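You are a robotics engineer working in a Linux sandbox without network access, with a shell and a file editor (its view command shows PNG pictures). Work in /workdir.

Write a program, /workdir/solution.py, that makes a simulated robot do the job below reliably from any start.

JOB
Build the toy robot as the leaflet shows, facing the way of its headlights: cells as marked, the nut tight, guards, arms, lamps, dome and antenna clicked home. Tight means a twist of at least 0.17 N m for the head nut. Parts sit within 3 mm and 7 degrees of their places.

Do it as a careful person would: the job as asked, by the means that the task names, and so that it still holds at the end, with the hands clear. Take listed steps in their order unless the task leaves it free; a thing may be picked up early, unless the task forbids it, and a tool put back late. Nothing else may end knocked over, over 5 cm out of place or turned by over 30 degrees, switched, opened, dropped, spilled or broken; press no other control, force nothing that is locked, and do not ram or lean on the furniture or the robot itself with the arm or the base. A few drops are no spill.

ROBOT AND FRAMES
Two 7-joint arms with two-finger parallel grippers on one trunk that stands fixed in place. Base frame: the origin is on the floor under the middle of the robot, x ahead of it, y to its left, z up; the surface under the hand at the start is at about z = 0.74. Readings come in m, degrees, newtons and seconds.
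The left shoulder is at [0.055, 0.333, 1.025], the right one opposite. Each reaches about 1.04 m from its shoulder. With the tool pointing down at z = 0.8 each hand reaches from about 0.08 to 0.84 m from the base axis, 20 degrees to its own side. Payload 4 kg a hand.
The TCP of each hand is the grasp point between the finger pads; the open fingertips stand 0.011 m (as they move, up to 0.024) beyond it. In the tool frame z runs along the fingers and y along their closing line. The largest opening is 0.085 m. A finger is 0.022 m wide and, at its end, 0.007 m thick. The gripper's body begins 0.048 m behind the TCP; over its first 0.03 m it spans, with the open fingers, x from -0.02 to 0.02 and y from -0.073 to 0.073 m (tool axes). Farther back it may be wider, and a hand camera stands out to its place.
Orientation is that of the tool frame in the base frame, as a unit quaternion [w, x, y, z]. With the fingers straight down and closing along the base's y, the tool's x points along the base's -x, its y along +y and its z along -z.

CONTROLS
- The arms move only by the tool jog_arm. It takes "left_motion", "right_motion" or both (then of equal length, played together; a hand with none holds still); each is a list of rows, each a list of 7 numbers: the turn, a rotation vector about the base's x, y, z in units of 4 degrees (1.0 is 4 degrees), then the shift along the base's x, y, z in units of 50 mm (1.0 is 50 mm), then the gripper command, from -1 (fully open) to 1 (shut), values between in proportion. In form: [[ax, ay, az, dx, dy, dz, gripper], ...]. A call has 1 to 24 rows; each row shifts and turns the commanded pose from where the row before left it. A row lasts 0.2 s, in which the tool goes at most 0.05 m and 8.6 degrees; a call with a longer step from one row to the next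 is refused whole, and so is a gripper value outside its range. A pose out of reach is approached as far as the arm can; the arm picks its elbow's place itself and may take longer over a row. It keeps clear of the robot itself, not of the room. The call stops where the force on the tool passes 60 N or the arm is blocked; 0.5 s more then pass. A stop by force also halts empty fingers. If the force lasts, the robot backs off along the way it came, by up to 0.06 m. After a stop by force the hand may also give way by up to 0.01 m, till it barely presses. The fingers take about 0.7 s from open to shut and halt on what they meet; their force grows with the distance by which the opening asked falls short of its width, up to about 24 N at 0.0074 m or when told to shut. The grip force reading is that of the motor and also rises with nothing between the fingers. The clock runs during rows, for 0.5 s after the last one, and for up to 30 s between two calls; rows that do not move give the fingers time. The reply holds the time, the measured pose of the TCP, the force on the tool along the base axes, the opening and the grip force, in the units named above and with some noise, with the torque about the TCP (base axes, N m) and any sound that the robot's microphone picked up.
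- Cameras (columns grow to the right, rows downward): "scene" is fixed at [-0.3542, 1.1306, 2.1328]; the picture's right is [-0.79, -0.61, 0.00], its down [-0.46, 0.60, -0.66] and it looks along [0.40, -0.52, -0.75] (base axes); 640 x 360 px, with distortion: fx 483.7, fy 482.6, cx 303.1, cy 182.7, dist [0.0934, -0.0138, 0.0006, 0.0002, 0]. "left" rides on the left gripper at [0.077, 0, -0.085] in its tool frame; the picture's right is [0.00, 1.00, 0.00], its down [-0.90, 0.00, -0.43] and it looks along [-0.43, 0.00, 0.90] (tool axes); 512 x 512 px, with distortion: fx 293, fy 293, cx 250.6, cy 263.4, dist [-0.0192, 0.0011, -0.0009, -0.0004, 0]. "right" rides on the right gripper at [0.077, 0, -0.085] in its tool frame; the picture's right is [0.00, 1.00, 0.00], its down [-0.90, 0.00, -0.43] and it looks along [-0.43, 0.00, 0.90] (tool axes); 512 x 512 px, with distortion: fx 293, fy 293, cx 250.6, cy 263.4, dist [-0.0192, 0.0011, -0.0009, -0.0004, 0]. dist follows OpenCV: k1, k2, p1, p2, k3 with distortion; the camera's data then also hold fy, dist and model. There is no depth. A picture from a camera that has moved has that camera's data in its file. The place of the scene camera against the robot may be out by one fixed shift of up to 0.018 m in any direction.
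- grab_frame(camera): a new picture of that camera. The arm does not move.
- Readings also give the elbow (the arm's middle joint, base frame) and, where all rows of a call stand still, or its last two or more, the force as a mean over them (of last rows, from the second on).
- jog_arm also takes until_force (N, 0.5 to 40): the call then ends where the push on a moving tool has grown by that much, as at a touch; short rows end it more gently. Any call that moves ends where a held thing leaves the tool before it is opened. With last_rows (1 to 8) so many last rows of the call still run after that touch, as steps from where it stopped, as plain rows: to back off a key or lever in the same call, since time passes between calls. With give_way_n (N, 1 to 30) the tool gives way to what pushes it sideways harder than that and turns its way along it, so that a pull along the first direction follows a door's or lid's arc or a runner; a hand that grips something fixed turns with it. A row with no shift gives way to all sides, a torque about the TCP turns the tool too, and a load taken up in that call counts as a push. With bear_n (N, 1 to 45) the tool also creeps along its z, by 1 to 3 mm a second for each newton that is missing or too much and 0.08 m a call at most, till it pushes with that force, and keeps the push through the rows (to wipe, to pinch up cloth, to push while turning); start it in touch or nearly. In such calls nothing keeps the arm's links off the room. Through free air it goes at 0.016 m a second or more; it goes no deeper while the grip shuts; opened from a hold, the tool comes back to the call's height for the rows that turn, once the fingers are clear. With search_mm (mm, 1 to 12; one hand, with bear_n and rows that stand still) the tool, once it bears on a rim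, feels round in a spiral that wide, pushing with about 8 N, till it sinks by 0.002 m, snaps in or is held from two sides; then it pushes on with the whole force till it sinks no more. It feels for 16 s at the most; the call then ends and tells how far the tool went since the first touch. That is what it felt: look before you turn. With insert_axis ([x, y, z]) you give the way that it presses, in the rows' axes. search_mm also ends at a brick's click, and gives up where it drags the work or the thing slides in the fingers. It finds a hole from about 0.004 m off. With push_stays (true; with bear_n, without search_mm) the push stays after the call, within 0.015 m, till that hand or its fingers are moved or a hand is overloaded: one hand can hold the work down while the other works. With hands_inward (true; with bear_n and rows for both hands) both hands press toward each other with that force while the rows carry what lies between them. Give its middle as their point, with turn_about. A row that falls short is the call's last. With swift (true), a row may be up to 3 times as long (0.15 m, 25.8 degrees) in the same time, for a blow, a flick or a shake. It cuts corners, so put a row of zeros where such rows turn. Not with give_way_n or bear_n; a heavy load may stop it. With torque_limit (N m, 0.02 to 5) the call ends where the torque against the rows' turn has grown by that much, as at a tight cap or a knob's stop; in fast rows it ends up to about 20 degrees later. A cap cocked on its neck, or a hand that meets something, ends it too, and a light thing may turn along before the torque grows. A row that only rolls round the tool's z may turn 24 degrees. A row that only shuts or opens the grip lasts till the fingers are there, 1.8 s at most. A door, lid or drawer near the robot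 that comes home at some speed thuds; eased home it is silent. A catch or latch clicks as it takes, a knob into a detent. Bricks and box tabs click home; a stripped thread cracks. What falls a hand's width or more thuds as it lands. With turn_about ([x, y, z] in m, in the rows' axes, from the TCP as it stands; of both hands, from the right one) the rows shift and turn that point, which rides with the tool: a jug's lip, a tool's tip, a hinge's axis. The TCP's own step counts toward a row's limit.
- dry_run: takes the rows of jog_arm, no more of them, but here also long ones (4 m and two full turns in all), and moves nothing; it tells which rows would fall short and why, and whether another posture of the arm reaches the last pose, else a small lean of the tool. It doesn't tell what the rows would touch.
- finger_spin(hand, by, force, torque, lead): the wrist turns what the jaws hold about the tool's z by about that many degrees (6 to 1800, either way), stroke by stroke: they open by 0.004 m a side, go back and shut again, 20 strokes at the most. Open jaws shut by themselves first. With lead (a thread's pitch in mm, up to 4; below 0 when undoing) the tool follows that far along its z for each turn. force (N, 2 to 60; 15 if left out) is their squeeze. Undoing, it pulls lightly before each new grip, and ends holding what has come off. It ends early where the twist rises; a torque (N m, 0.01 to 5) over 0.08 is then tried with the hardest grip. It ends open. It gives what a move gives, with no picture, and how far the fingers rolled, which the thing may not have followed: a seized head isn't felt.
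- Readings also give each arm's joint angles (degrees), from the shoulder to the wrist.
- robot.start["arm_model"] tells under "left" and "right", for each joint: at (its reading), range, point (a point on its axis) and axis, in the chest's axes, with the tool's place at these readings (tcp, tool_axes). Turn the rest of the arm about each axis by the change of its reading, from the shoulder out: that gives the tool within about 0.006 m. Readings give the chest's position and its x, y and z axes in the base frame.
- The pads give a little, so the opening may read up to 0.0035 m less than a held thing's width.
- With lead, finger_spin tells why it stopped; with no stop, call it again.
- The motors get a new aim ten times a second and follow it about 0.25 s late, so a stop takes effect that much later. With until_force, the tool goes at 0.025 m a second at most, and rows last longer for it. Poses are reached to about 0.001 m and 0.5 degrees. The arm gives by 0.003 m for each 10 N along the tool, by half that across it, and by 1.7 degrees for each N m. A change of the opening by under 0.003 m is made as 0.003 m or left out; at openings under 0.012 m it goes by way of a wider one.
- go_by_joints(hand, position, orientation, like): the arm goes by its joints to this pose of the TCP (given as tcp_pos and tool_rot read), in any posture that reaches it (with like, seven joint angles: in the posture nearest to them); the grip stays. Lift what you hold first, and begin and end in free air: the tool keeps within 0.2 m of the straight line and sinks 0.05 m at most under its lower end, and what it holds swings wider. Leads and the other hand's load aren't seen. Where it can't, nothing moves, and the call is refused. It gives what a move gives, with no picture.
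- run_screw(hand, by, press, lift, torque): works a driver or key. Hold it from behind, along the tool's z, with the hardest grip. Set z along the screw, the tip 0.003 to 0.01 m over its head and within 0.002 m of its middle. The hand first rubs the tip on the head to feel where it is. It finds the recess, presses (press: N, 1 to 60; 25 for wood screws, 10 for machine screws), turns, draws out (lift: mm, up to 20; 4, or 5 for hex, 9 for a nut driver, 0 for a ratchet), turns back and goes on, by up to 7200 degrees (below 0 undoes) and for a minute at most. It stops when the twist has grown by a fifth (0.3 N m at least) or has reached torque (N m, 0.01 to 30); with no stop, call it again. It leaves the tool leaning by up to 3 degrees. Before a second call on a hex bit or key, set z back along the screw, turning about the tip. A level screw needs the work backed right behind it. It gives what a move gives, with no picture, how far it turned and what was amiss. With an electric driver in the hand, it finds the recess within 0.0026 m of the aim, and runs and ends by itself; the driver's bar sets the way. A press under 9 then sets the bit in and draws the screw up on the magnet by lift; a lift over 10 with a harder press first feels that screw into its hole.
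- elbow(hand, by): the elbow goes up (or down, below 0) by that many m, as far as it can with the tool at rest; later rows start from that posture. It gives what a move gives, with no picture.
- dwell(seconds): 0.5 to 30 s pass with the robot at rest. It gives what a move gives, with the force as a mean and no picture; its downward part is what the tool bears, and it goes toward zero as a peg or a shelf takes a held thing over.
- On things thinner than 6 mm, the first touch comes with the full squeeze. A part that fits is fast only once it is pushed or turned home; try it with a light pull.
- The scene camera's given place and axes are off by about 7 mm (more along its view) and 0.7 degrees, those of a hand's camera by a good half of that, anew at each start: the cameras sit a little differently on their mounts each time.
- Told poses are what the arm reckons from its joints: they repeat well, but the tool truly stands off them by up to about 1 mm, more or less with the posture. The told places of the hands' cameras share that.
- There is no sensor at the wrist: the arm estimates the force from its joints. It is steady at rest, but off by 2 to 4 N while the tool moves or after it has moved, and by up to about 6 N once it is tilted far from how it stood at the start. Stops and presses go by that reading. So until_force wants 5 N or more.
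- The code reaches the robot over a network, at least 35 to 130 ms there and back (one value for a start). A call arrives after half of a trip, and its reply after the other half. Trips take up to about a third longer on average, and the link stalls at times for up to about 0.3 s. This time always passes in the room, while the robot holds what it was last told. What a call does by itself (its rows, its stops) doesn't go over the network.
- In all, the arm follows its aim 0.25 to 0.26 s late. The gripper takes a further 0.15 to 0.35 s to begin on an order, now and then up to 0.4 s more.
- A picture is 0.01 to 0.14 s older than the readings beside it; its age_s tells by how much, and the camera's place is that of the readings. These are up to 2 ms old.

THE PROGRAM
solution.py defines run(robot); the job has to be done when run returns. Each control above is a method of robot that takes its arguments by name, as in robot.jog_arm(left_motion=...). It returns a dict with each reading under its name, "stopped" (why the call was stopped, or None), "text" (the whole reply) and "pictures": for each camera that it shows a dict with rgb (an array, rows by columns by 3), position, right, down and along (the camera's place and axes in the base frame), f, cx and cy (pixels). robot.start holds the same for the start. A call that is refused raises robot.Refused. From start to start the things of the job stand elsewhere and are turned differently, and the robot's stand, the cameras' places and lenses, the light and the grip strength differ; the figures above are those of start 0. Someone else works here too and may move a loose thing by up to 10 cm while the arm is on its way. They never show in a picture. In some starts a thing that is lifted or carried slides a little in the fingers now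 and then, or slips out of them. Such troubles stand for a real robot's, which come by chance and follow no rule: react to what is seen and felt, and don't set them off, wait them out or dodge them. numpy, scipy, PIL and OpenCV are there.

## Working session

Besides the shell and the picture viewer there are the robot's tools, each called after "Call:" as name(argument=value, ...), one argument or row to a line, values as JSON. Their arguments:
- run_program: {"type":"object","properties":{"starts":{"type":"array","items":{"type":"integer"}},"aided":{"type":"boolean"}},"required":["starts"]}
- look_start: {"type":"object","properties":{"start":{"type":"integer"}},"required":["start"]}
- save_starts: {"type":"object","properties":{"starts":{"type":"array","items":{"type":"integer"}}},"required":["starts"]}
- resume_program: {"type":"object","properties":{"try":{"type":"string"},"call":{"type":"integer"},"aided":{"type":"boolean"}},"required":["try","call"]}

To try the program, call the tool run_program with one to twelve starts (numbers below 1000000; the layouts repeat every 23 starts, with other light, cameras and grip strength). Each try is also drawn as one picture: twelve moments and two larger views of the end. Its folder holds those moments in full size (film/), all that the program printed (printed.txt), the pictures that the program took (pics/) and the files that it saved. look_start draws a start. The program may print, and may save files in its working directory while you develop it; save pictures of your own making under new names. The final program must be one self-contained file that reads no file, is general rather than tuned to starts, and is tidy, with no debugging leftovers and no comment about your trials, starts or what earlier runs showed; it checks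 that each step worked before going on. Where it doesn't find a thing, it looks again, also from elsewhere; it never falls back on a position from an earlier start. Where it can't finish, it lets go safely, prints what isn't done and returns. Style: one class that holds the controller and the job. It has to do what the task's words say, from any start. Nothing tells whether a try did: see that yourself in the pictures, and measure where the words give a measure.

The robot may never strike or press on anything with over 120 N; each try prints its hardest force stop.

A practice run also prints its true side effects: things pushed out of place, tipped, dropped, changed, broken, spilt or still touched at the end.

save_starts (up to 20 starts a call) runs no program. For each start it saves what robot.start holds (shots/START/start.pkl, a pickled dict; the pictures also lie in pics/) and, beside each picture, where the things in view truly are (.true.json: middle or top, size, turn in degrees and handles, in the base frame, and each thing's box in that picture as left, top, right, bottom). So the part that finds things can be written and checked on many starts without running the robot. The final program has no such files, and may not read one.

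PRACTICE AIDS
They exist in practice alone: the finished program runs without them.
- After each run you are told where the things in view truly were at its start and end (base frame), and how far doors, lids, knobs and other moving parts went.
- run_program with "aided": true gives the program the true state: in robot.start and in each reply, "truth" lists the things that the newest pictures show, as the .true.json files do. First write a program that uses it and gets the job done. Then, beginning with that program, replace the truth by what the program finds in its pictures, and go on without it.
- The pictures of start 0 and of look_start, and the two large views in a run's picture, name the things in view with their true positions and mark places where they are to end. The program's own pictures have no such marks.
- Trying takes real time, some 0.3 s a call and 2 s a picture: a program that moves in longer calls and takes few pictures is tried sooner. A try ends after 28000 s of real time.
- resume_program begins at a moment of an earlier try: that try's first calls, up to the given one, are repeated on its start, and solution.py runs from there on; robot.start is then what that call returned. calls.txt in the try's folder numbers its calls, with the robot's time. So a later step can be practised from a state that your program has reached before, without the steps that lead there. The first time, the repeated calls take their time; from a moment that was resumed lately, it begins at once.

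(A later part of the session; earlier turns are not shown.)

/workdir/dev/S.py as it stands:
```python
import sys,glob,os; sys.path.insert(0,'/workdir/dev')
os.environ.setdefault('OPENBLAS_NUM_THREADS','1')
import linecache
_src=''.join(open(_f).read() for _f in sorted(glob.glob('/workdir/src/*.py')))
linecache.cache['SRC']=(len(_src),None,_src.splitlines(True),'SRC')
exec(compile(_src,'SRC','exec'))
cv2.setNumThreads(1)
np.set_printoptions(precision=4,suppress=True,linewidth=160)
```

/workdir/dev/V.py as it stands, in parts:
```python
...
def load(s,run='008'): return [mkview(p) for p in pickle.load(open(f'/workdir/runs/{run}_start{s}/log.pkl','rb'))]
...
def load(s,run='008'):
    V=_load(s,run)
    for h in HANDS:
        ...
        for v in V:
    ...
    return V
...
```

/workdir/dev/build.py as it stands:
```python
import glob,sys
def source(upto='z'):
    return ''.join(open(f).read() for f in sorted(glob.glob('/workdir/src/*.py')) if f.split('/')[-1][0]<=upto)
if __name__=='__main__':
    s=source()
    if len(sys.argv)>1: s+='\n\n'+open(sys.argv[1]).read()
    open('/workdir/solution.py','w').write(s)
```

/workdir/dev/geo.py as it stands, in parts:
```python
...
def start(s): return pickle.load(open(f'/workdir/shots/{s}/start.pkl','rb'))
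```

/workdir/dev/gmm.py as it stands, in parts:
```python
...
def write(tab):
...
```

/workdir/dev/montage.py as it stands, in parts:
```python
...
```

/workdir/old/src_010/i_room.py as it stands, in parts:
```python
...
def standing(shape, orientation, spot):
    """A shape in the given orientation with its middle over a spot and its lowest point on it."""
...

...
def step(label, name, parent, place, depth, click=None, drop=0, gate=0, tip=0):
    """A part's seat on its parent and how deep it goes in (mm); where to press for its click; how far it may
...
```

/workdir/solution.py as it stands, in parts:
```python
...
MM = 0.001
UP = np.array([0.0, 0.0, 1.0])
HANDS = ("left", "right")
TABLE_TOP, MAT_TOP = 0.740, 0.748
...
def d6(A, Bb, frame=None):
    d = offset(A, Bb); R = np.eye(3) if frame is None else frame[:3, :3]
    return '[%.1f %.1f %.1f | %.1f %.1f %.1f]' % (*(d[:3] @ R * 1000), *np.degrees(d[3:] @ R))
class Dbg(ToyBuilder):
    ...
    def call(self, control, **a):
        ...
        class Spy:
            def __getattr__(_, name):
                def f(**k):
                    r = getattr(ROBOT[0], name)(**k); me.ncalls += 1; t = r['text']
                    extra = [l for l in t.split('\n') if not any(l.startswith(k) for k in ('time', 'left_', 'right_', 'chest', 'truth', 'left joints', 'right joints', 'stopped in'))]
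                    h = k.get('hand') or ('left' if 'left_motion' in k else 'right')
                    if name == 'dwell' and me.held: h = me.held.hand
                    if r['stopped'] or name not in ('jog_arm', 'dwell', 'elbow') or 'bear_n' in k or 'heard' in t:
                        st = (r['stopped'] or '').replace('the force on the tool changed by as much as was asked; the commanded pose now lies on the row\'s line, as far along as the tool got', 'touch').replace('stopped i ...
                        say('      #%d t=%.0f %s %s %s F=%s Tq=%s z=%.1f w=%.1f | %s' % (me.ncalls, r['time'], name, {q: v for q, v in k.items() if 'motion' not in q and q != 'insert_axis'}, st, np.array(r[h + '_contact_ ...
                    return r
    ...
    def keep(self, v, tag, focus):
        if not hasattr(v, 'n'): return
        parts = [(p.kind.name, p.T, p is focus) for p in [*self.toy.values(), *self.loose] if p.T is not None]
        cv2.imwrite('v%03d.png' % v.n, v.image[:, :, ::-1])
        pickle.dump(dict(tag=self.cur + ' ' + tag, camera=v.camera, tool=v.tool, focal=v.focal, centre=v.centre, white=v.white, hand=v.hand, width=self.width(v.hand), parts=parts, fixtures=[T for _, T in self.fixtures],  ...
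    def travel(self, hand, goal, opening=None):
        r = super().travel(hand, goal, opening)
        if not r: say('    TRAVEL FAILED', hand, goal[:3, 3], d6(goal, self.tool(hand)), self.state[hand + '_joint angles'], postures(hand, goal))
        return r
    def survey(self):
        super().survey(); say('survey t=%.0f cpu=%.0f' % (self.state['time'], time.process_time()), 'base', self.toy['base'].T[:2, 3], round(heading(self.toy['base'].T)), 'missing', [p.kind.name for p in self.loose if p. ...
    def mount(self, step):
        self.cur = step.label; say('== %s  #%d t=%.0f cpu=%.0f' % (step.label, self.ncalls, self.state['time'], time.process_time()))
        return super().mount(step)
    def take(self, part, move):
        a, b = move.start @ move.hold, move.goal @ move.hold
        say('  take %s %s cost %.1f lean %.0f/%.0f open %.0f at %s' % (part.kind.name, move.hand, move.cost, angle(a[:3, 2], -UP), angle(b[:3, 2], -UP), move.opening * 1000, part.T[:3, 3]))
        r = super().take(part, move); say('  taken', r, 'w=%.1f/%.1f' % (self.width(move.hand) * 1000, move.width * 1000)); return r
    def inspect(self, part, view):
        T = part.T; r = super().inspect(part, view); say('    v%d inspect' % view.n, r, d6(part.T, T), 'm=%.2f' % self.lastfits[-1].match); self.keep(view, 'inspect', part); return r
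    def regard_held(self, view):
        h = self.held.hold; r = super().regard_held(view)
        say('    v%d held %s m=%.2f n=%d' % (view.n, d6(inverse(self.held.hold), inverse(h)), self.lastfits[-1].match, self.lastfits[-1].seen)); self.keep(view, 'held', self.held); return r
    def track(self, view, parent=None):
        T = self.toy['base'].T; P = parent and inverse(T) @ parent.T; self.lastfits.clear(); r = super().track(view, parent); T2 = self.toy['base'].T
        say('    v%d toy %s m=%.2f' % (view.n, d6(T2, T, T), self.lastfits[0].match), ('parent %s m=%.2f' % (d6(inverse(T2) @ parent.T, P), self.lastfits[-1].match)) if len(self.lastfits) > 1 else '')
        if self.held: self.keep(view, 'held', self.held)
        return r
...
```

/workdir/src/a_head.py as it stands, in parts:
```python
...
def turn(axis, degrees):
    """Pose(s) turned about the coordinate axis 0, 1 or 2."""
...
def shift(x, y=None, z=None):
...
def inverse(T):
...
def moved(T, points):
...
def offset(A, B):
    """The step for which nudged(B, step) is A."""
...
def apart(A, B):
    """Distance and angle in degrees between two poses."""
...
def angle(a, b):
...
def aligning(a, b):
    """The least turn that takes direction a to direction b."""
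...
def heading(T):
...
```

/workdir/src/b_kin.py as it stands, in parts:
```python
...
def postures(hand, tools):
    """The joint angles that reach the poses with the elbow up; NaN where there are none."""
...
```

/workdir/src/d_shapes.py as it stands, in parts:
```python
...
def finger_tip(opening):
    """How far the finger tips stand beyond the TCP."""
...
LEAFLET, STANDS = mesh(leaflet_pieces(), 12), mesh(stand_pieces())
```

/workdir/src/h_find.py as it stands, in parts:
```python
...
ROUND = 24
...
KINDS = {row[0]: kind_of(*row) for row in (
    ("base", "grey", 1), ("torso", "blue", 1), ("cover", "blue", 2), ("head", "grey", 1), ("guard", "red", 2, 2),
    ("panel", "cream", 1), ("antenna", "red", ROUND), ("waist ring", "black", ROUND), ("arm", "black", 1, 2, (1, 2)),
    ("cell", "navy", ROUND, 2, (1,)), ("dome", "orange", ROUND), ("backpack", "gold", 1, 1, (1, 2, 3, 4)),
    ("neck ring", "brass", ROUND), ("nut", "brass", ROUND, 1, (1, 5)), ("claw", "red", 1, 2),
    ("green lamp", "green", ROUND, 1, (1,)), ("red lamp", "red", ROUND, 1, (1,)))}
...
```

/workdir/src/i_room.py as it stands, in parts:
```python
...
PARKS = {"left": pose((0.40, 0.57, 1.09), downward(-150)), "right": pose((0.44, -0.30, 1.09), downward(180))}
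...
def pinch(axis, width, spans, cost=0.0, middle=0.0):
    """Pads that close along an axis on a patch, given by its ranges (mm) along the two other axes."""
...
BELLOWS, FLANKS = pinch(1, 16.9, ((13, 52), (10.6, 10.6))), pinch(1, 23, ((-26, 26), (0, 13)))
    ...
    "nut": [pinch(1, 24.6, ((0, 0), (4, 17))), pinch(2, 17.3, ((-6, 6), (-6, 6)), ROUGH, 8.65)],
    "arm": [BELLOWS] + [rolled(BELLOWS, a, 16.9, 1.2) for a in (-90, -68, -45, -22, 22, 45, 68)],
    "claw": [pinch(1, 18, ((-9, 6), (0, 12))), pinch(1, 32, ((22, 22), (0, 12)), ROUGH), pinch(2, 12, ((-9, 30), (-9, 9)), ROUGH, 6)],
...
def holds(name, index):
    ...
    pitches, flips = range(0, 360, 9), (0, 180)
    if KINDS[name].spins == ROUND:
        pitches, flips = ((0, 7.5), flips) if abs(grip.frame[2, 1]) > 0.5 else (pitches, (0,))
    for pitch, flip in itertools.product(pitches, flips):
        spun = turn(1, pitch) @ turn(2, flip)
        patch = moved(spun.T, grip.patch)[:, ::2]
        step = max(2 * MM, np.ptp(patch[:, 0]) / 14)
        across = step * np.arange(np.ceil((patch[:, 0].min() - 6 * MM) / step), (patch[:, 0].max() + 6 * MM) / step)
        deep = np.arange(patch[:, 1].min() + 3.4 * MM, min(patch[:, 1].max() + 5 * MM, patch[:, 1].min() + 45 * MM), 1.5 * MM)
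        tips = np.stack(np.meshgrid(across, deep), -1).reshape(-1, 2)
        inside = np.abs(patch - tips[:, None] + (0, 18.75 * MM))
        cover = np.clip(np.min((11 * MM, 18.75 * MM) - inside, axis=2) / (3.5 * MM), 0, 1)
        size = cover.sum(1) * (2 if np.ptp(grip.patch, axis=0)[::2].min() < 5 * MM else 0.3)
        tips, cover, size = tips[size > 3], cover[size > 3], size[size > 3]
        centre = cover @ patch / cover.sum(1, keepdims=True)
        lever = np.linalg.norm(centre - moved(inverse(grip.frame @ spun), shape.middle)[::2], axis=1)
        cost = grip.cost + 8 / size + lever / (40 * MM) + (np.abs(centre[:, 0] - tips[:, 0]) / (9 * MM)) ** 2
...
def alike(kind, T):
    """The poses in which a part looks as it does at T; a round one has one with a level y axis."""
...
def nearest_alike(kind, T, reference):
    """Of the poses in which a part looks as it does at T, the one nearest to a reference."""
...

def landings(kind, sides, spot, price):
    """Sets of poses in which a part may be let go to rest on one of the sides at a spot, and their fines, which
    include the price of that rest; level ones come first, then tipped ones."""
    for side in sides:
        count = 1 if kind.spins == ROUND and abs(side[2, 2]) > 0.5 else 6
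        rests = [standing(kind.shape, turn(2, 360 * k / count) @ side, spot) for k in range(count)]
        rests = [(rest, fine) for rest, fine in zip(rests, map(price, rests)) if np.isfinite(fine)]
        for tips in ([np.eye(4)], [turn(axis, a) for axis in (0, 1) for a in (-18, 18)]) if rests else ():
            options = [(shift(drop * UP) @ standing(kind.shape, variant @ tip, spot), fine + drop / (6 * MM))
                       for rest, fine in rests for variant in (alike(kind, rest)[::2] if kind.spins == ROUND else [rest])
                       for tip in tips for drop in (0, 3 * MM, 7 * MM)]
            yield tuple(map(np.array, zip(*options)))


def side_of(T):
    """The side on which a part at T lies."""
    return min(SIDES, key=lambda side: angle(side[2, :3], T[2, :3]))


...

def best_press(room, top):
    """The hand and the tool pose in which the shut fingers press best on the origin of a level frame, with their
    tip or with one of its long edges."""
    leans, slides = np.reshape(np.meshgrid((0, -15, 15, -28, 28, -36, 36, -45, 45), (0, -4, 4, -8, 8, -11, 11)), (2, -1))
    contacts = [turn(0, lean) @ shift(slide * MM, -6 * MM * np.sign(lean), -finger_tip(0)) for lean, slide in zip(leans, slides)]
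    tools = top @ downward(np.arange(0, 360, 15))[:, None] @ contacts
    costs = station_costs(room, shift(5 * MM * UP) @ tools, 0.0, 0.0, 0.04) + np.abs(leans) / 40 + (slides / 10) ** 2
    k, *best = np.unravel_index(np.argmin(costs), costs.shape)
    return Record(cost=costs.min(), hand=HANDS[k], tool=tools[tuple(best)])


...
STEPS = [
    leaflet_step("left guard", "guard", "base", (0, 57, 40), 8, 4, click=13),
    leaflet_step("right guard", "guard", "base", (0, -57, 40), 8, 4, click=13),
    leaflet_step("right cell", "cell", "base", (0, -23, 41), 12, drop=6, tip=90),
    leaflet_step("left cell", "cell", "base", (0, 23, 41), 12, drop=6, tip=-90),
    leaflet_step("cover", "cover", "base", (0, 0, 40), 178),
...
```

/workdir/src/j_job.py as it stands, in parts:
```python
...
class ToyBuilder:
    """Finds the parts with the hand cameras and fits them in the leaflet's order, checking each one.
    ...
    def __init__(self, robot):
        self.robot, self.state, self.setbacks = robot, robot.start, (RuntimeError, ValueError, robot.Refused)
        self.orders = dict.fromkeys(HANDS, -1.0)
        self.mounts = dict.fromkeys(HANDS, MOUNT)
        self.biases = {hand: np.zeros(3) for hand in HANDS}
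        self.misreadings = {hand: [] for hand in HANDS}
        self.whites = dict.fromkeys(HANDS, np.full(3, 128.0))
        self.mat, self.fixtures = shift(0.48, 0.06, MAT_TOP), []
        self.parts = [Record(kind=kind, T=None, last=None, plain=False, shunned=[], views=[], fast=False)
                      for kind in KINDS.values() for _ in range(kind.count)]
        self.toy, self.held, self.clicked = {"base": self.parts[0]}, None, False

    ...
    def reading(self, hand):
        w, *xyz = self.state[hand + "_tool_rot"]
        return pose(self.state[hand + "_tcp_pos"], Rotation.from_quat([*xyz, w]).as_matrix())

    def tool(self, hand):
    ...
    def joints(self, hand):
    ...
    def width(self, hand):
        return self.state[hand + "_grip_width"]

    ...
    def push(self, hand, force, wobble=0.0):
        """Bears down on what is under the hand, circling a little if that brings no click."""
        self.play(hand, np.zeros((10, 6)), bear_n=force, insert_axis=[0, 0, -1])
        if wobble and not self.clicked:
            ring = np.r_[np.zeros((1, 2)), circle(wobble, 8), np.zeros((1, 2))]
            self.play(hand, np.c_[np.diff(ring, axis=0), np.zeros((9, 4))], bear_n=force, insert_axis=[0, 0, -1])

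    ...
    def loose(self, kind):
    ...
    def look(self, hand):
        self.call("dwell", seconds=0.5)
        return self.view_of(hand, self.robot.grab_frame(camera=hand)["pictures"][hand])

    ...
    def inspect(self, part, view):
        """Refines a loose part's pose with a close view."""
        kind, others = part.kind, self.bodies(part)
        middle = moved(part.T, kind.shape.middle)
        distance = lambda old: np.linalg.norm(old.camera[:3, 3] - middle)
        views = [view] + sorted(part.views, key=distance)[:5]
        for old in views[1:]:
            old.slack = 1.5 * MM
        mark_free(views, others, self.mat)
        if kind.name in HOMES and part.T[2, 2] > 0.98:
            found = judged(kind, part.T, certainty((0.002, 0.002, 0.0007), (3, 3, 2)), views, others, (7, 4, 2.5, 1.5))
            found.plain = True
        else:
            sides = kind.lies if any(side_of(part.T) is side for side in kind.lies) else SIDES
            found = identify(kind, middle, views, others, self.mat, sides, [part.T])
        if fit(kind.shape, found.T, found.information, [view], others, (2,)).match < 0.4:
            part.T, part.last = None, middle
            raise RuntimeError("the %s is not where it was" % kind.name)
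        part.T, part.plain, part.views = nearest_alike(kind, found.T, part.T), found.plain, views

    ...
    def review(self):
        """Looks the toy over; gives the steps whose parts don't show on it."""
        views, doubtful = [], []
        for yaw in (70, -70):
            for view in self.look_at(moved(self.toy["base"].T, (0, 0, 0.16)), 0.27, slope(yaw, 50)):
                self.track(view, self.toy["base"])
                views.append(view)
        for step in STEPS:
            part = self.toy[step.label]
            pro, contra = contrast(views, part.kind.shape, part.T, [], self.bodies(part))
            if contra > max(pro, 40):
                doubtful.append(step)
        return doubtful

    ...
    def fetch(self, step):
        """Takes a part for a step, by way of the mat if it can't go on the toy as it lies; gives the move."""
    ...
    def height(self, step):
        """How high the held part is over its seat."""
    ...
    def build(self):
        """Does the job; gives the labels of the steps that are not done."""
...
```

```bash
cd /workdir; python - <<'E'
def rep(a,b):
    global s
    assert s.count(a)>=1,a
    s=s.replace(a,b)
p='src/i_room.py'; s=open(p).read()
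rep('''"arm": [BELLOWS] + [''','''"arm": [BELLOWS, pinch(1, 17.8, ((54, 73), (1, 10)), 0.8)] + [''')
rep('patch[:, 1].min() + 3.4 * MM, min(','patch[:, 1].min() + 3.2 * MM, min(')
a=s.index('def landings'); b=s.index('def side_of')
s=s[:a]+'''def rights_itself(shape, rest, axis, degrees):
    """Whether a part that is tipped from a rest about one of its axes falls back into it."""
    R = (rest @ turn(axis, np.array([degrees, degrees + 6 * np.sign(degrees)])))[:, 2, :3]
    return np.diff(np.max(R @ (shape.middle - shape.corners).T, axis=1))[0] > 0


def landings(kind, sides, spot, price):
    """Sets of poses in which a part may be let go to rest on one of the sides at a spot, and their fines, which
    include the price of that rest; level ones come first, then tipped ones."""
    for side in sides:
        count = 1 if kind.spins == ROUND and abs(side[2, 2]) > 0.5 else 6
        rests = [standing(kind.shape, turn(2, 360 * k / count) @ side, spot) for k in range(count)]
        rests = [(rest, fine) for rest, fine in zip(rests, map(price, rests)) if np.isfinite(fine)]
        for degrees in (0, 18, 30) if rests else ():
            tips = [turn(axis, a) for axis in (0, 1) for a in (-degrees, degrees) if rights_itself(kind.shape, side, axis, a)]
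            options = [(shift(drop * UP) @ standing(kind.shape, variant @ tip, spot), fine + drop / (6 * MM))
                       for rest, fine in rests for variant in (alike(kind, rest)[::2] if kind.spins == ROUND else [rest])
                       for tip in (tips if degrees else [np.eye(4)]) for drop in (0, 3 * MM, 7 * MM)]
            if options:
                yield tuple(map(np.array, zip(*options)))


'''+s[b:]
open(p,'w').write(s)
E
cat > dev/dbg.py <<'E'

import pickle, time, sys, traceback, os, glob
np.set_printoptions(precision=2, suppress=True, linewidth=200)
cv2.setNumThreads(1)
LOG = open('log.txt', 'w', buffering=1)
def say(*a): print(*a, file=LOG)
B = None
LAST = {}
def _spy(name):
    plain = globals()[name]
    def logged(*a, **k):
        f = plain(*a, **k); LAST.setdefault(name, []).append(f); del LAST[name][:-30]
        return f
    globals()[name] = logged
for _n in ('fit', 'identify', 'on_seat', 'best_press', 'search', 'contrast'): _spy(_n)
def d6(A, Bb, frame=None):
    d = offset(A, Bb); R = np.eye(3) if frame is None else frame[:3, :3]
    return '[%.1f %.1f %.1f | %.1f %.1f %.1f]' % (*(d[:3] @ R * 1000), *np.degrees(d[3:] @ R))
class Spy:
    def __init__(self, robot): self.real, self.start, self.Refused, self.n, self.hand = robot, robot.start, robot.Refused, 0, 'left'
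    def __getattr__(me, name):
        def f(**k):
            try: r = getattr(me.real, name)(**k)
            except me.Refused as e: say('      REFUSED', name, e); raise
            me.n += 1; t = r['text']
            if name == 'grab_frame': return r
            extra = [l for l in t.split('\n') if not any(l.startswith(k) for k in ('time', 'left_', 'right_', 'chest', 'truth', 'left joints', 'right joints', 'stopped in'))]
            if name != 'dwell': me.hand = k.get('hand') or ('left' if 'left_motion' in k else 'right')
            h = me.hand
            if r['stopped'] or name not in ('jog_arm', 'dwell', 'elbow') or 'bear_n' in k or 'heard' in t or 'leant' in t:
                st = (r['stopped'] or '').replace('the force on the tool changed by as much as was asked; the commanded pose now lies on the row\'s line, as far along as the tool got', 'touch').replace('stopped in ', '')
                say('      #%d t=%.0f %s %s %s F=%s z=%.1f w=%.1f | %s' % (me.n, r['time'], name, {q: v for q, v in k.items() if 'motion' not in q and q != 'insert_axis'}, st, np.array(r[h + '_contact_force']), r[h + '_tcp_pos'][2] * 1000, r[h + '_grip_width'] * 1000, ' '.join(extra)[:400]))
            return r
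        return f
class Pick(pickle.Pickler):
    def persistent_id(self, o):
        if isinstance(o, Record):
            for n, k in KINDS.items():
                if o is k: return 'K' + n
            if o is LEAFLET: return 'L'
            if o is STANDS: return 'S'
            if hasattr(o, 'image'): return 'V'
class Unpick(pickle.Unpickler):
    def persistent_load(self, i): return KINDS[i[1:]] if i[0] == 'K' else {'L': LEAFLET, 'S': STANDS, 'V': None}[i]
class Dbg(ToyBuilder):
    cur = 'survey'; nv = 0; resumed = None
    def look(self, hand):
        v = super().look(hand); self.nv += 1; v.n = self.nv; v.width = self.width(hand)
        cv2.imwrite('v%03d.png' % v.n, v.image[:, :, ::-1]); self.keep(v, 'look', self.held)
        return v
    def keep(self, v, tag, focus):
        if not hasattr(v, 'n'): return
        parts = [(p.kind.name, p.T, p is focus) for p in self.parts if p.T is not None]
        for f in glob.glob('v%03d_look.pkl' % v.n): os.remove(f)
        pickle.dump(dict(tag=self.cur + ' ' + tag, camera=v.camera, tool=v.tool, told=v.told, focal=v.focal, centre=v.centre, white=v.white, hand=v.hand, width=v.width, parts=parts, toy={k: p.T for k, p in self.toy.items()}, fixtures=[T for _, T in self.fixtures], truth=self.state.get('truth')), open('v%03d_%s.pkl' % (v.n, tag), 'wb'))
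    def recover(self, part):
        say('    RECOVER', part.kind.name, part.last); super().recover(part); say('    recovered', part.T[:3, 3], 'merit %.2f' % LAST['search'][-1].merit if LAST.get('search') else '')
    def travel(self, hand, goal, opening=None):
        r = super().travel(hand, goal, opening)
        if not r: say('    TRAVEL FAILED', hand, goal[:3, 3], d6(goal, self.tool(hand)), self.joints(hand), postures(hand, goal))
        return r
    def survey(self):
        if self.resumed: return
        super().survey(); say('survey t=%.0f cpu=%.0f' % (self.state['time'], time.process_time()), 'base', self.toy['base'].T[:2, 3], round(heading(self.toy['base'].T)), 'missing', [p.kind.name for p in self.parts if p.T is None], 'unsure', [p.kind.name for p in self.parts if not p.plain])
    def persist(self, step):
        if self.resumed:
            if step.label != self.resumed: return True
            self.resumed = None
        return super().persist(step)
    def mount(self, step):
        self.cur = step.label; say('== %s  #%d t=%.0f cpu=%.0f' % (step.label, self.robot.n, self.state['time'], time.process_time()))
        with open('state_%04d.pkl' % self.robot.n, 'wb') as f: Pick(f).dump({k: v for k, v in vars(self).items() if k not in ('robot', 'setbacks', 'state')} | dict(clock=self.state['time'], tcp=self.state['left_tcp_pos'], joints0={h: self.joints(h) for h in HANDS}, ncalls=self.robot.n))
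        try: r = super().mount(step)
        except Exception as e:
            say('  !! SETBACK', repr(e), [f.name for f in traceback.extract_tb(e.__traceback__)][2:]); raise
        if not r: say('  !! AGAIN')
        return r
    def take(self, part, move):
        a, b = move.start @ move.hold, move.goal @ move.hold
        say('  take %s %s cost %.1f lean %.0f/%.0f open %.0f at %s up %.0f->%.0f tip %s' % (part.kind.name, move.hand, move.cost, angle(a[:3, 2], -UP), angle(b[:3, 2], -UP), move.opening * 1000, part.T[:3, 3], angle(move.start[:3, 2], UP), angle(move.goal[:3, 2], UP), (moved(move.hold, finger_tip(move.width) * UP) * 1000).round()))
        super().take(part, move); say('  taken w=%.1f/%.1f' % (self.width(move.hand) * 1000, move.width * 1000))
    def set_down(self, goal):
        say('  SET DOWN', self.held.kind.name, goal[:3, 3]); super().set_down(goal)
    def study(self, part):
        if not part.plain: say('    study', part.kind.name)
        super().study(part)
    def inspect(self, part, view):
        T = part.T; LAST.pop('identify', 0)
        try: super().inspect(part, view)
        finally:
            i = LAST.get('identify')
            say('    v%d inspect' % view.n, part.T is not None and d6(part.T, T), 'm=%.2f' % LAST['fit'][-1].match, 'lead %.2f merit %.2f' % (min(i[-1].lead, 9), i[-1].merit) if i else ''); self.keep(view, 'inspect', part)
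    def regard_held(self, view, doubt=False):
        part = self.held; h = part.hold; LAST['fit'] = []
        try: super().regard_held(view, doubt)
        finally:
            f = min(LAST['fit'], key=lambda f: apart(f.T, part.T)[0])
            say('    v%d held %s m=%.2f n=%d' % (view.n, d6(inverse(part.hold), inverse(h)), f.match, f.seen)); self.keep(view, 'held', part)
    def track(self, view, parent):
        T = self.toy['base'].T; P = inverse(T) @ parent.T; LAST['fit'] = []; super().track(view, parent); T2 = self.toy['base'].T; F = LAST['fit']
        say('    v%d toy %s m=%.2f' % (view.n, d6(T2, T, T), F[0].match), ('parent %s m=%.2f' % (d6(inverse(T2) @ parent.T, P), F[-1].match)) if parent is not self.toy['base'] else '')
        if self.held: self.keep(view, 'held', self.held)
    def lower(self, step, peck):
        super().lower(step, peck); say('  lowered to %.1f' % (self.height(step) * 1000), 'peck', peck * 1000, 'F', np.array(self.state[self.held.hand + '_contact_force']))
    def press(self, step, part):
        say('  PRESS'); r = super().press(step, part); p = LAST['best_press'][-1]; say('  pressed', part.fast, p.hand, 'cost %.1f lean %.0f' % (p.cost, angle(p.tool[:3, 2], -UP))); return r
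    def retake(self, step, part):
        say('  RETAKE'); return super().retake(step, part)
    def check(self, step, part, views):
        LAST['on_seat'] = []; r = None; n0 = self.nv
        keep = self.keep; track = self.track; seen = []
        def tr(view, parent): seen.append(view); track(view, parent)
        self.track = tr
        try: r = super().check(step, part, views); return r
        finally:
            del self.track
            for v, f in zip(seen, LAST['on_seat']):
                seat = nearest_alike(part.kind, self.toy[step.parent].T @ step.seat, f.T)
                say('  v%d CHECK %s %s fast=%s %s m=%.2f share %.2f ev %.0f' % (v.n, step.label, r, part.fast, d6(f.T, seat, self.toy['base'].T), f.match, f.share, f.evidence)); self.keep(v, 'check', part)
    def review(self):
        self.cur = 'review'; say('== review  #%d t=%.0f' % (self.robot.n, self.state['time'])); r = super().review()
        say('  REVIEW', [s.label for s in r], ' '.join('%s %.0f/%.0f' % (s.label, *c) for s, c in zip(STEPS, LAST['contrast'][-len(STEPS):]))); return r

def run(robot):
    global B
    B = Dbg(Spy(robot))
    if robot.start['time'] > 1:
        best = None
        for f in sorted(glob.glob('/workdir/runs/*/state_*.pkl')):
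            try: d = Unpick(open(f, 'rb')).load()
            except Exception: continue
            miss = sum(np.abs(d['joints0'][h] - B.joints(h)).sum() for h in HANDS) + abs(d['clock'] - robot.start['time']) / 50
            if best is None or miss < best[0]: best = miss, f, d
        say('resumed from', best[:2]); vars(B).update(best[2]); B.resumed = B.cur; B.robot.n = B.ncalls
        for p in B.parts: p.views = []
    try: left = B.build(); print('LEFT', left)
    except Exception as e: say(traceback.format_exc()); print('EXC', B.cur, repr(e))
    print('t=%.0f cpu=%.0f' % (B.state['time'], time.process_time())); say('== end t=%.0f' % B.state['time'])
E
cat > dev/p3.py <<'E'
# whole fetch chain, offline
from V import *
import sys
PJ={h:postures(h,PARKS[h]) for h in HANDS}
def desc(m):
    a,b=m.start@m.hold,m.goal@m.hold
    return '%.1f%s %d/%d w%.0f'%(m.cost,m.hand[0],angle(a[:3,2],-UP),angle(b[:3,2],-UP),m.width*1000)
class Fake(ToyBuilder):
    def __init__(s,mat,lf,found):
        ToyBuilder.__init__(s,Record(start={},Refused=KeyError)); s.mat=mat; s.fixtures=[(LEAFLET,lf),(STANDS,mat)]; found=list(found)
        for p in s.parts:
            k=[i for i,f in enumerate(found) if f[0]==p.kind.name][0]; p.T=found.pop(k)[1]; p.plain=True
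        s.log=[]
    def take(s,part,move): s.held=part; s.log.append(desc(move)+(' x%.0f'%(moved(move.hold,finger_tip(move.width)*UP)[0]*1000) if part.kind.name=='arm' else ''))
    def set_down(s,goal):
        part=s.held; s.held=None; shape=part.kind.shape
        part.T=standing(shape,aligning(goal[:3,:3]@side_of(goal)[2,:3],UP)@goal,np.r_[moved(goal,shape.middle)[:2],MAT_TOP]); s.log.append('>%d'%angle(goal[:3,2],UP))
def chain(name,mat,lf,found,only=None):
    B=Fake(mat,lf,found); res=[]; t0=time.time()
    for st in STEPS:
        B.log=[]; t=time.time()
        if only and not any(o in st.label for o in only): part=B.loose(st.kind)[0]; m=Record(cost=0)
        else:
            try: m=B.fetch(st); part=B.held
            except RuntimeError: m=Record(cost=99); part=B.loose(st.kind)[0]; B.log.append('FAILS')
        B.held=None; B.toy[st.label]=part; part.T=B.toy[st.parent].T@st.seat
        if len(B.log)>1 or m.cost>5 or st.gate and B.log: res.append('%s: %s'%(st.label,' '.join(B.log))+(' %.0fs'%(time.time()-t) if time.time()-t>8 else ''))
    print(name,'%.0fs'%(time.time()-t0),B.toy['base'].T[:2,3].round(2),round(heading(B.toy['base'].T)),' | '.join(res),flush=True)
if __name__=='__main__':
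    only=[a for a in sys.argv[1:] if not a.isdigit()]
    for s in [int(a) for a in sys.argv[1:] if a.isdigit()]:
        mat,lf,out,cams=pickle.load(open(f'det{s}.pkl','rb')); chain(s,mat.T,lf.T,[(f.name,f.T) for f in out],only)
E
cd dev; (./py p3.py 2 3 6 7 9 0 > p1a.txt 2>&1 &) ; ./py p3.py 20 16 14 12 11 10 > p1b.txt 2>&1; sleep 25; cat p1a.txt p1b.txt
```

```text
2 20s [0.63 0.19] 0 left arm: 4.6l 0/0 w18 x63 | right arm: 5.1r 18/22 w17 x41 | left claw: 4.2r 0/0 w18 >0 2.7l 8/8 w18 | right claw: 5.1l 5/17 w18 >0 3.1l 0/0 w18
3 37s [0.63 0.06] 2 left arm: 5.9r 17/17 w18 x72 | right arm: 8.0r 1/59 w17 x24 >29 3.7l 8/8 w18 x64 31s
6 67s [0.42 0.14] 180 backpack: 7.2r 19/53 w36 >17 1.3l 0/0 w36 61s | left arm: 1.6l 17/18 w17 x40 | right arm: 2.2l 18/18 w17 x40
20 29s [0.67 0.06] -155 right guard: 5.4l 18/18 w23 | left arm: 2.9l 4/0 w18 x63 | right arm: 5.8r 26/23 w17 x41 | green lamp: 6.6l 9/69 w14 >29 2.5l 8/9 w14 10s | red lamp: 8.5r 26/62 w14 >0 2.1l 0/0 w14
16 33s [0.45 0.14] 75 right guard: 5.7l 10/19 w26 >0 2.0l 8/8 w23 8s | left cell: 5.5l 22/52 w50 | nut: 5.3l 34/53 w25 >0 1.3l 0/0 w25 | left arm: 3.9r 0/0 w18 x69 | right arm: 7.8r 40/47 w17 x30 >0 1.8l 17/17 w17 x40 | green lamp: 7.8l 26/63 w14 >0 2.1r 0/0 w14 | red lamp: 7.9l 17/69 w14 >29 2.3r 0/0 w14 11s
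14 14s [0.46 0.19] -95 nut: 5.9r 25/62 w25 >0 1.3l 0/0 w25 | left arm: 1.6r 17/17 w17 x40 | right arm: 11.5r 52/55 w17 x20 >0 2.5l 17/17 w17 x40 | green lamp: 6.9r 25/62 w14 >0 2.1l 0/0 w14 | red lamp: 5.7r 39/45 w14
12 7s [0.42 0.02] -179 left arm: 1.8r 18/18 w17 x40 | right arm: 3.9r 4/0 w18 x69
11 14s [0.53 0.13] 4 nut: 5.7l 28/62 w25 >0 1.3l 0/0 w25 | left arm: 3.2l 18/17 w17 x40 | right arm: 2.8l 5/8 w17 x27 >0 2.1l 17/17 w17 x40 | green lamp: 8.1l 44/45 w14 >0 2.1l 0/0 w14 | red lamp: 7.1l 26/62 w14 >0 2.1l 0/0 w14
10 16s [0.46 0.03] -162 nut: 6.3l 46/44 w25 >0 1.3r 0/0 w25 | left arm: 1.6r 18/18 w17 x40 | right arm: 4.0r 24/18 w17 x40 | green lamp: 7.4l 0/72 w14 >17 2.1r 0/0 w14
```

```bash
cd /workdir/dev; sleep 20; tail -n 3 p1a.txt; python build.py dbg.py; cd ..; python -c "import solution"
```

```text
7 24s [0.58 0.02] -14 right guard: 5.6r 0/0 w23 >0 2.0r 8/8 w23 | backpack: 5.0r 36/54 w29 >0 1.2l 0/0 w36 10s | left arm: 3.5r 4/9 w18 x70 | right arm: 2.9r 0/0 w18 x63
9 6s [0.52 0.16] -19 left arm: 3.6l 17/17 w17 x40 | right arm: 2.2r 9/8 w17 x40
0 8s [0.46 0.12] -93 left arm: 5.1l 1/8 w18 x67 | right arm: 3.0r 18/18 w17 x30 >0 1.6r 17/18 w17 x40
```

Call:
run_program(
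  starts=[81,80,69],
)

```text
start 81: the program ran to its end; ended at 2355 s after 1529 calls; force stops 0; side effects: none; picture: runs/011_start81/film.png
truly, at the start (base frame, m): robot drive base middle [0.416, 0.019, 0.857], turned -90.0 degrees; round cell middle [0.277, 0.416, 0.761], turned -17.0 degrees; round cell middle [0.235, 0.313, 0.761], turned 168.0 degrees; battery cover middle [0.358, 0.369, 0.765], turned -90.0 degrees; waist ring middle [0.298, 0.099, 0.757], turned 140.0 degrees; robot torso middle [0.45, 0.21, 0.782], turned -90.0 degrees; robot backpack middle [0.253, -0.373, 0.773], turned -119.0 degrees; neck ring middle [0.323, 0.199, 0.754], turned -66.0 degrees; robot head middle [0.47, 0.407, 0.77], turned -138.0 degrees; robot claw middle [0.452, -0.251, 0.754], turned 119.0 degrees; robot claw middle [0.528, -0.323, 0.751], turned -178.0 degrees; track guard middle [0.313, -0.121, 0.754], turned 42.0 degrees; track guard middle [0.525, 0.021, 0.752], turned -168.0 degrees; head nut middle [0.377, 0.154, 0.757], turned -62.0 degrees; robot arm middle [0.383, -0.267, 0.759], turned 163.0 degrees; red ear lamp middle [0.321, -0.246, 0.755], turned 168.0 degrees
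truly, at the end (base frame, m): robot drive base middle [0.42, 0.022, 0.857], turned -90.0 degrees; battery cover middle [0.419, 0.022, 0.805], turned 90.0 degrees; robot torso middle [0.419, 0.022, 0.874], turned -89.0 degrees; chest panel middle [0.394, 0.022, 0.901], turned -89.0 degrees; robot head middle [0.419, 0.022, 0.942], turned -90.0 degrees; robot claw middle [0.342, -0.031, 0.9], turned -89.0 degrees; track guard middle [0.42, -0.035, 0.795], turned 90.0 degrees; robot arm middle [0.39, -0.031, 0.896], turned -89.0 degrees; head dome middle [0.419, 0.022, 0.975], turned 173.0 degrees; robot antenna middle [0.389, -0.338, 0.754], turned -138.0 degrees; white plug middle [0.384, 0.761, 0.746], turned 1.0 degrees; red plug middle [0.446, 0.761, 0.746], turned 1.0 degrees; yellow plug middle [0.508, 0.761, 0.746], turned 1.0 degrees; toy robot leaflet middle [0.674, 0.337, 0.873], turned -85.0 degrees
left cell: the cell slipped out of the fingers
waist ring: the waist ring slipped out of the fingers
torso: the torso slipped out of the fingers
panel: the panel is not seen in the fingers
head: the head lies otherwise than planned
head: the head did not go in
head: the head did not go in
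head: the head did not go in
green lamp: the green lamp lies otherwise than planned
green lamp: the green lamp lies otherwise than planned
green lamp: the green lamp has shifted too far in the fingers
green lamp: the green lamp lies otherwise than planned
antenna: the antenna slipped out of the fingers
antenna: no hand can fit the antenna as it lies
antenna: no hand can fit the antenna as it lies
antenna: no hand can fit the antenna as it lies
antenna: no hand can fit the antenna as it lies
antenna: no hand can fit the antenna as it lies
antenna: no hand can fit the antenna as it lies
antenna: no hand can fit the antenna as it lies
antenna: no hand can fit the antenna as it lies
antenna: no hand can fit the antenna as it lies
antenna: no hand can fit the antenna as it lies
antenna: no hand can fit the antenna as it lies
LEFT ['antenna']
t=2355 cpu=157

start 80: the program ran to its end; ended at 2347 s after 1454 calls; force stops 0; side effects: none; picture: runs/011_start80/film.png
truly, at the start (base frame, m): robot drive base middle [0.53, 0.134, 0.857], turned 94.0 degrees; round cell middle [0.362, 0.549, 0.761], turned -69.0 degrees; round cell middle [0.412, 0.183, 0.761], turned -44.0 degrees; battery cover middle [0.284, 0.415, 0.765], turned 91.0 degrees; waist ring middle [0.43, 0.593, 0.749], turned -90.0 degrees; robot torso middle [0.497, 0.387, 0.782], turned 98.0 degrees; chest panel middle [0.324, 0.294, 0.775], turned -90.0 degrees; robot backpack middle [0.529, -0.239, 0.773], turned -120.0 degrees; neck ring middle [0.404, 0.284, 0.754], turned -90.0 degrees; robot head middle [0.52, 0.581, 0.767], turned 3.0 degrees; robot claw middle [0.286, 0.106, 0.753], turned 119.0 degrees; robot claw middle [0.545, -0.095, 0.754], turned -161.0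 degrees; track guard middle [0.286, -0.173, 0.753], turned 164.0 degrees; track guard middle [0.354, 0.003, 0.754], turned -178.0 degrees; head nut middle [0.586, 0.313, 0.752], turned -90.0 degrees; robot arm middle [0.423, -0.127, 0.759], turned 169.0 degrees
truly, at the end (base frame, m): robot drive base middle [0.531, 0.134, 0.857], turned 93.0 degrees; battery cover middle [0.53, 0.134, 0.805], turned -87.0 degrees; robot torso middle [0.53, 0.135, 0.874], turned 93.0 degrees; chest panel middle [0.555, 0.137, 0.879], turned 93.0 degrees; robot backpack middle [0.492, 0.133, 0.877], turned 93.0 degrees; robot head middle [0.53, 0.135, 0.942], turned 93.0 degrees; robot claw middle [0.611, 0.088, 0.9], turned 93.0 degrees; robot claw middle [0.605, 0.192, 0.9], turned 95.0 degrees; track guard middle [0.534, 0.078, 0.795], turned -87.0 degrees; track guard middle [0.527, 0.191, 0.795], turned -87.0 degrees; robot arm middle [0.558, 0.189, 0.896], turned 93.0 degrees; robot arm middle [0.564, 0.085, 0.896], turned 93.0 degrees; green ear lamp middle [0.528, 0.171, 0.954], turned 137.0 degrees; head dome middle [0.53, 0.135, 0.975], turned -66.0 degrees; robot antenna middle [0.487, 0.132, 0.936], turned 153.0 degrees
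left guard: the guard slipped out of the fingers
right guard: the left hand found no way
cover: the cover is not where it was
head: the head lies otherwise than planned
head: the head is not where it was
nut: the nut lies otherwise than planned
nut: the nut is not where it was
nut: the nut is not where it was
left arm: the arm lies otherwise than planned
right arm: the arm has shifted too far in the fingers
right claw: the claw slipped out of the fingers
right claw: the claw is not where it was
green lamp: the green lamp is not where it was
green lamp: the green lamp lies otherwise than planned
green lamp: the green lamp has shifted too far in the fingers
green lamp: the green lamp lies otherwise than planned
green lamp: the green lamp has shifted too far in the fingers
green lamp: the green lamp is not where it was
red lamp: the red lamp lies otherwise than planned
red lamp: the red lamp has shifted too far in the fingers
red lamp: the red lamp has shifted too far in the fingers
red lamp: the red lamp has shifted too far in the fingers
antenna: the antenna slipped out of the fingers
LEFT []
t=2347 cpu=152

start 69: the program ran to its end; ended at 1077 s after 700 calls; force stops 0; side effects: none; picture: runs/011_start69/film.png
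truly, at the start (base frame, m): robot drive base middle [0.458, 0.123, 0.857], turned -3.0 degrees; round cell middle [0.269, 0.569, 0.761], turned 95.0 degrees; round cell middle [0.371, 0.311, 0.761], turned 42.0 degrees; battery cover middle [0.379, 0.505, 0.765], turned -73.0 degrees; waist ring middle [0.483, 0.588, 0.753], turned -32.0 degrees; robot torso middle [0.453, 0.33, 0.782], turned -90.0 degrees; chest panel middle [0.273, 0.3, 0.775], turned -90.0 degrees; robot backpack middle [0.387, -0.044, 0.773], turned -173.0 degrees; neck ring middle [0.321, 0.13, 0.754], turned -93.0 degrees; robot head middle [0.502, 0.464, 0.77], turned -10.0 degrees; robot claw middle [0.522, -0.247, 0.753], turned -46.0 degrees; robot claw middle [0.354, -0.141, 0.754], turned -163.0 degrees; track guard middle [0.312, 0.011, 0.754], turned 94.0 degrees; track guard middle [0.504, -0.106, 0.754], turned -163.0 degrees; head nut middle [0.225, 0.302, 0.749], turned 122.0 degrees; robot arm middle [0.226, -0.108, 0.757], turned -21.0 degrees
truly, at the end (base frame, m): robot drive base middle [0.458, 0.122, 0.857], turned -3.0 degrees; battery cover middle [0.458, 0.122, 0.805], turned 177.0 degrees; waist ring middle [0.458, 0.122, 0.831], turned -10.0 degrees; robot torso middle [0.458, 0.122, 0.874], turned -6.0 degrees; chest panel middle [0.455, 0.097, 0.879], turned -6.0 degrees; robot backpack middle [0.462, 0.16, 0.877], turned -6.0 degrees; neck ring middle [0.459, 0.122, 0.914], turned 49.0 degrees; robot head middle [0.458, 0.122, 0.942], turned -3.0 degrees; robot claw middle [0.522, -0.247, 0.753], turned -46.0 degrees; robot claw middle [0.354, -0.141, 0.754], turned -163.0 degrees; track guard middle [0.401, 0.126, 0.795], turned -3.0 degrees; track guard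 middle [0.515, 0.119, 0.795], turned -3.0 degrees; head nut middle [0.225, 0.302, 0.749], turned 122.0 degrees; robot arm middle [0.226, -0.108, 0.757], turned -21.0 degrees; red ear lamp middle [0.534, 0.298, 0.75], turned -29.0 degrees; robot arm middle [0.241, -0.24, 0.758], turned -135.0 degrees
backpack: the backpack is not where it was
backpack: the backpack has shifted too far in the fingers
backpack: the backpack lies otherwise than planned
backpack: the backpack lies otherwise than planned
backpack: the toy is not where it was
nut: the right hand found no way
nut: the right hand found no way
nut: the right hand found no way
nut: the right hand found no way
nut: the right hand found no way
nut: the right hand found no way
nut: the right hand found no way
nut: the right hand found no way
nut: the right hand found no way
nut: the right hand found no way
nut: the right hand found no way
nut: the right hand found no way
LEFT ['nut', 'left arm', 'right arm', 'left claw', 'right claw', 'green lamp', 'red lamp', 'dome', 'antenna']
t=1077 cpu=99
```

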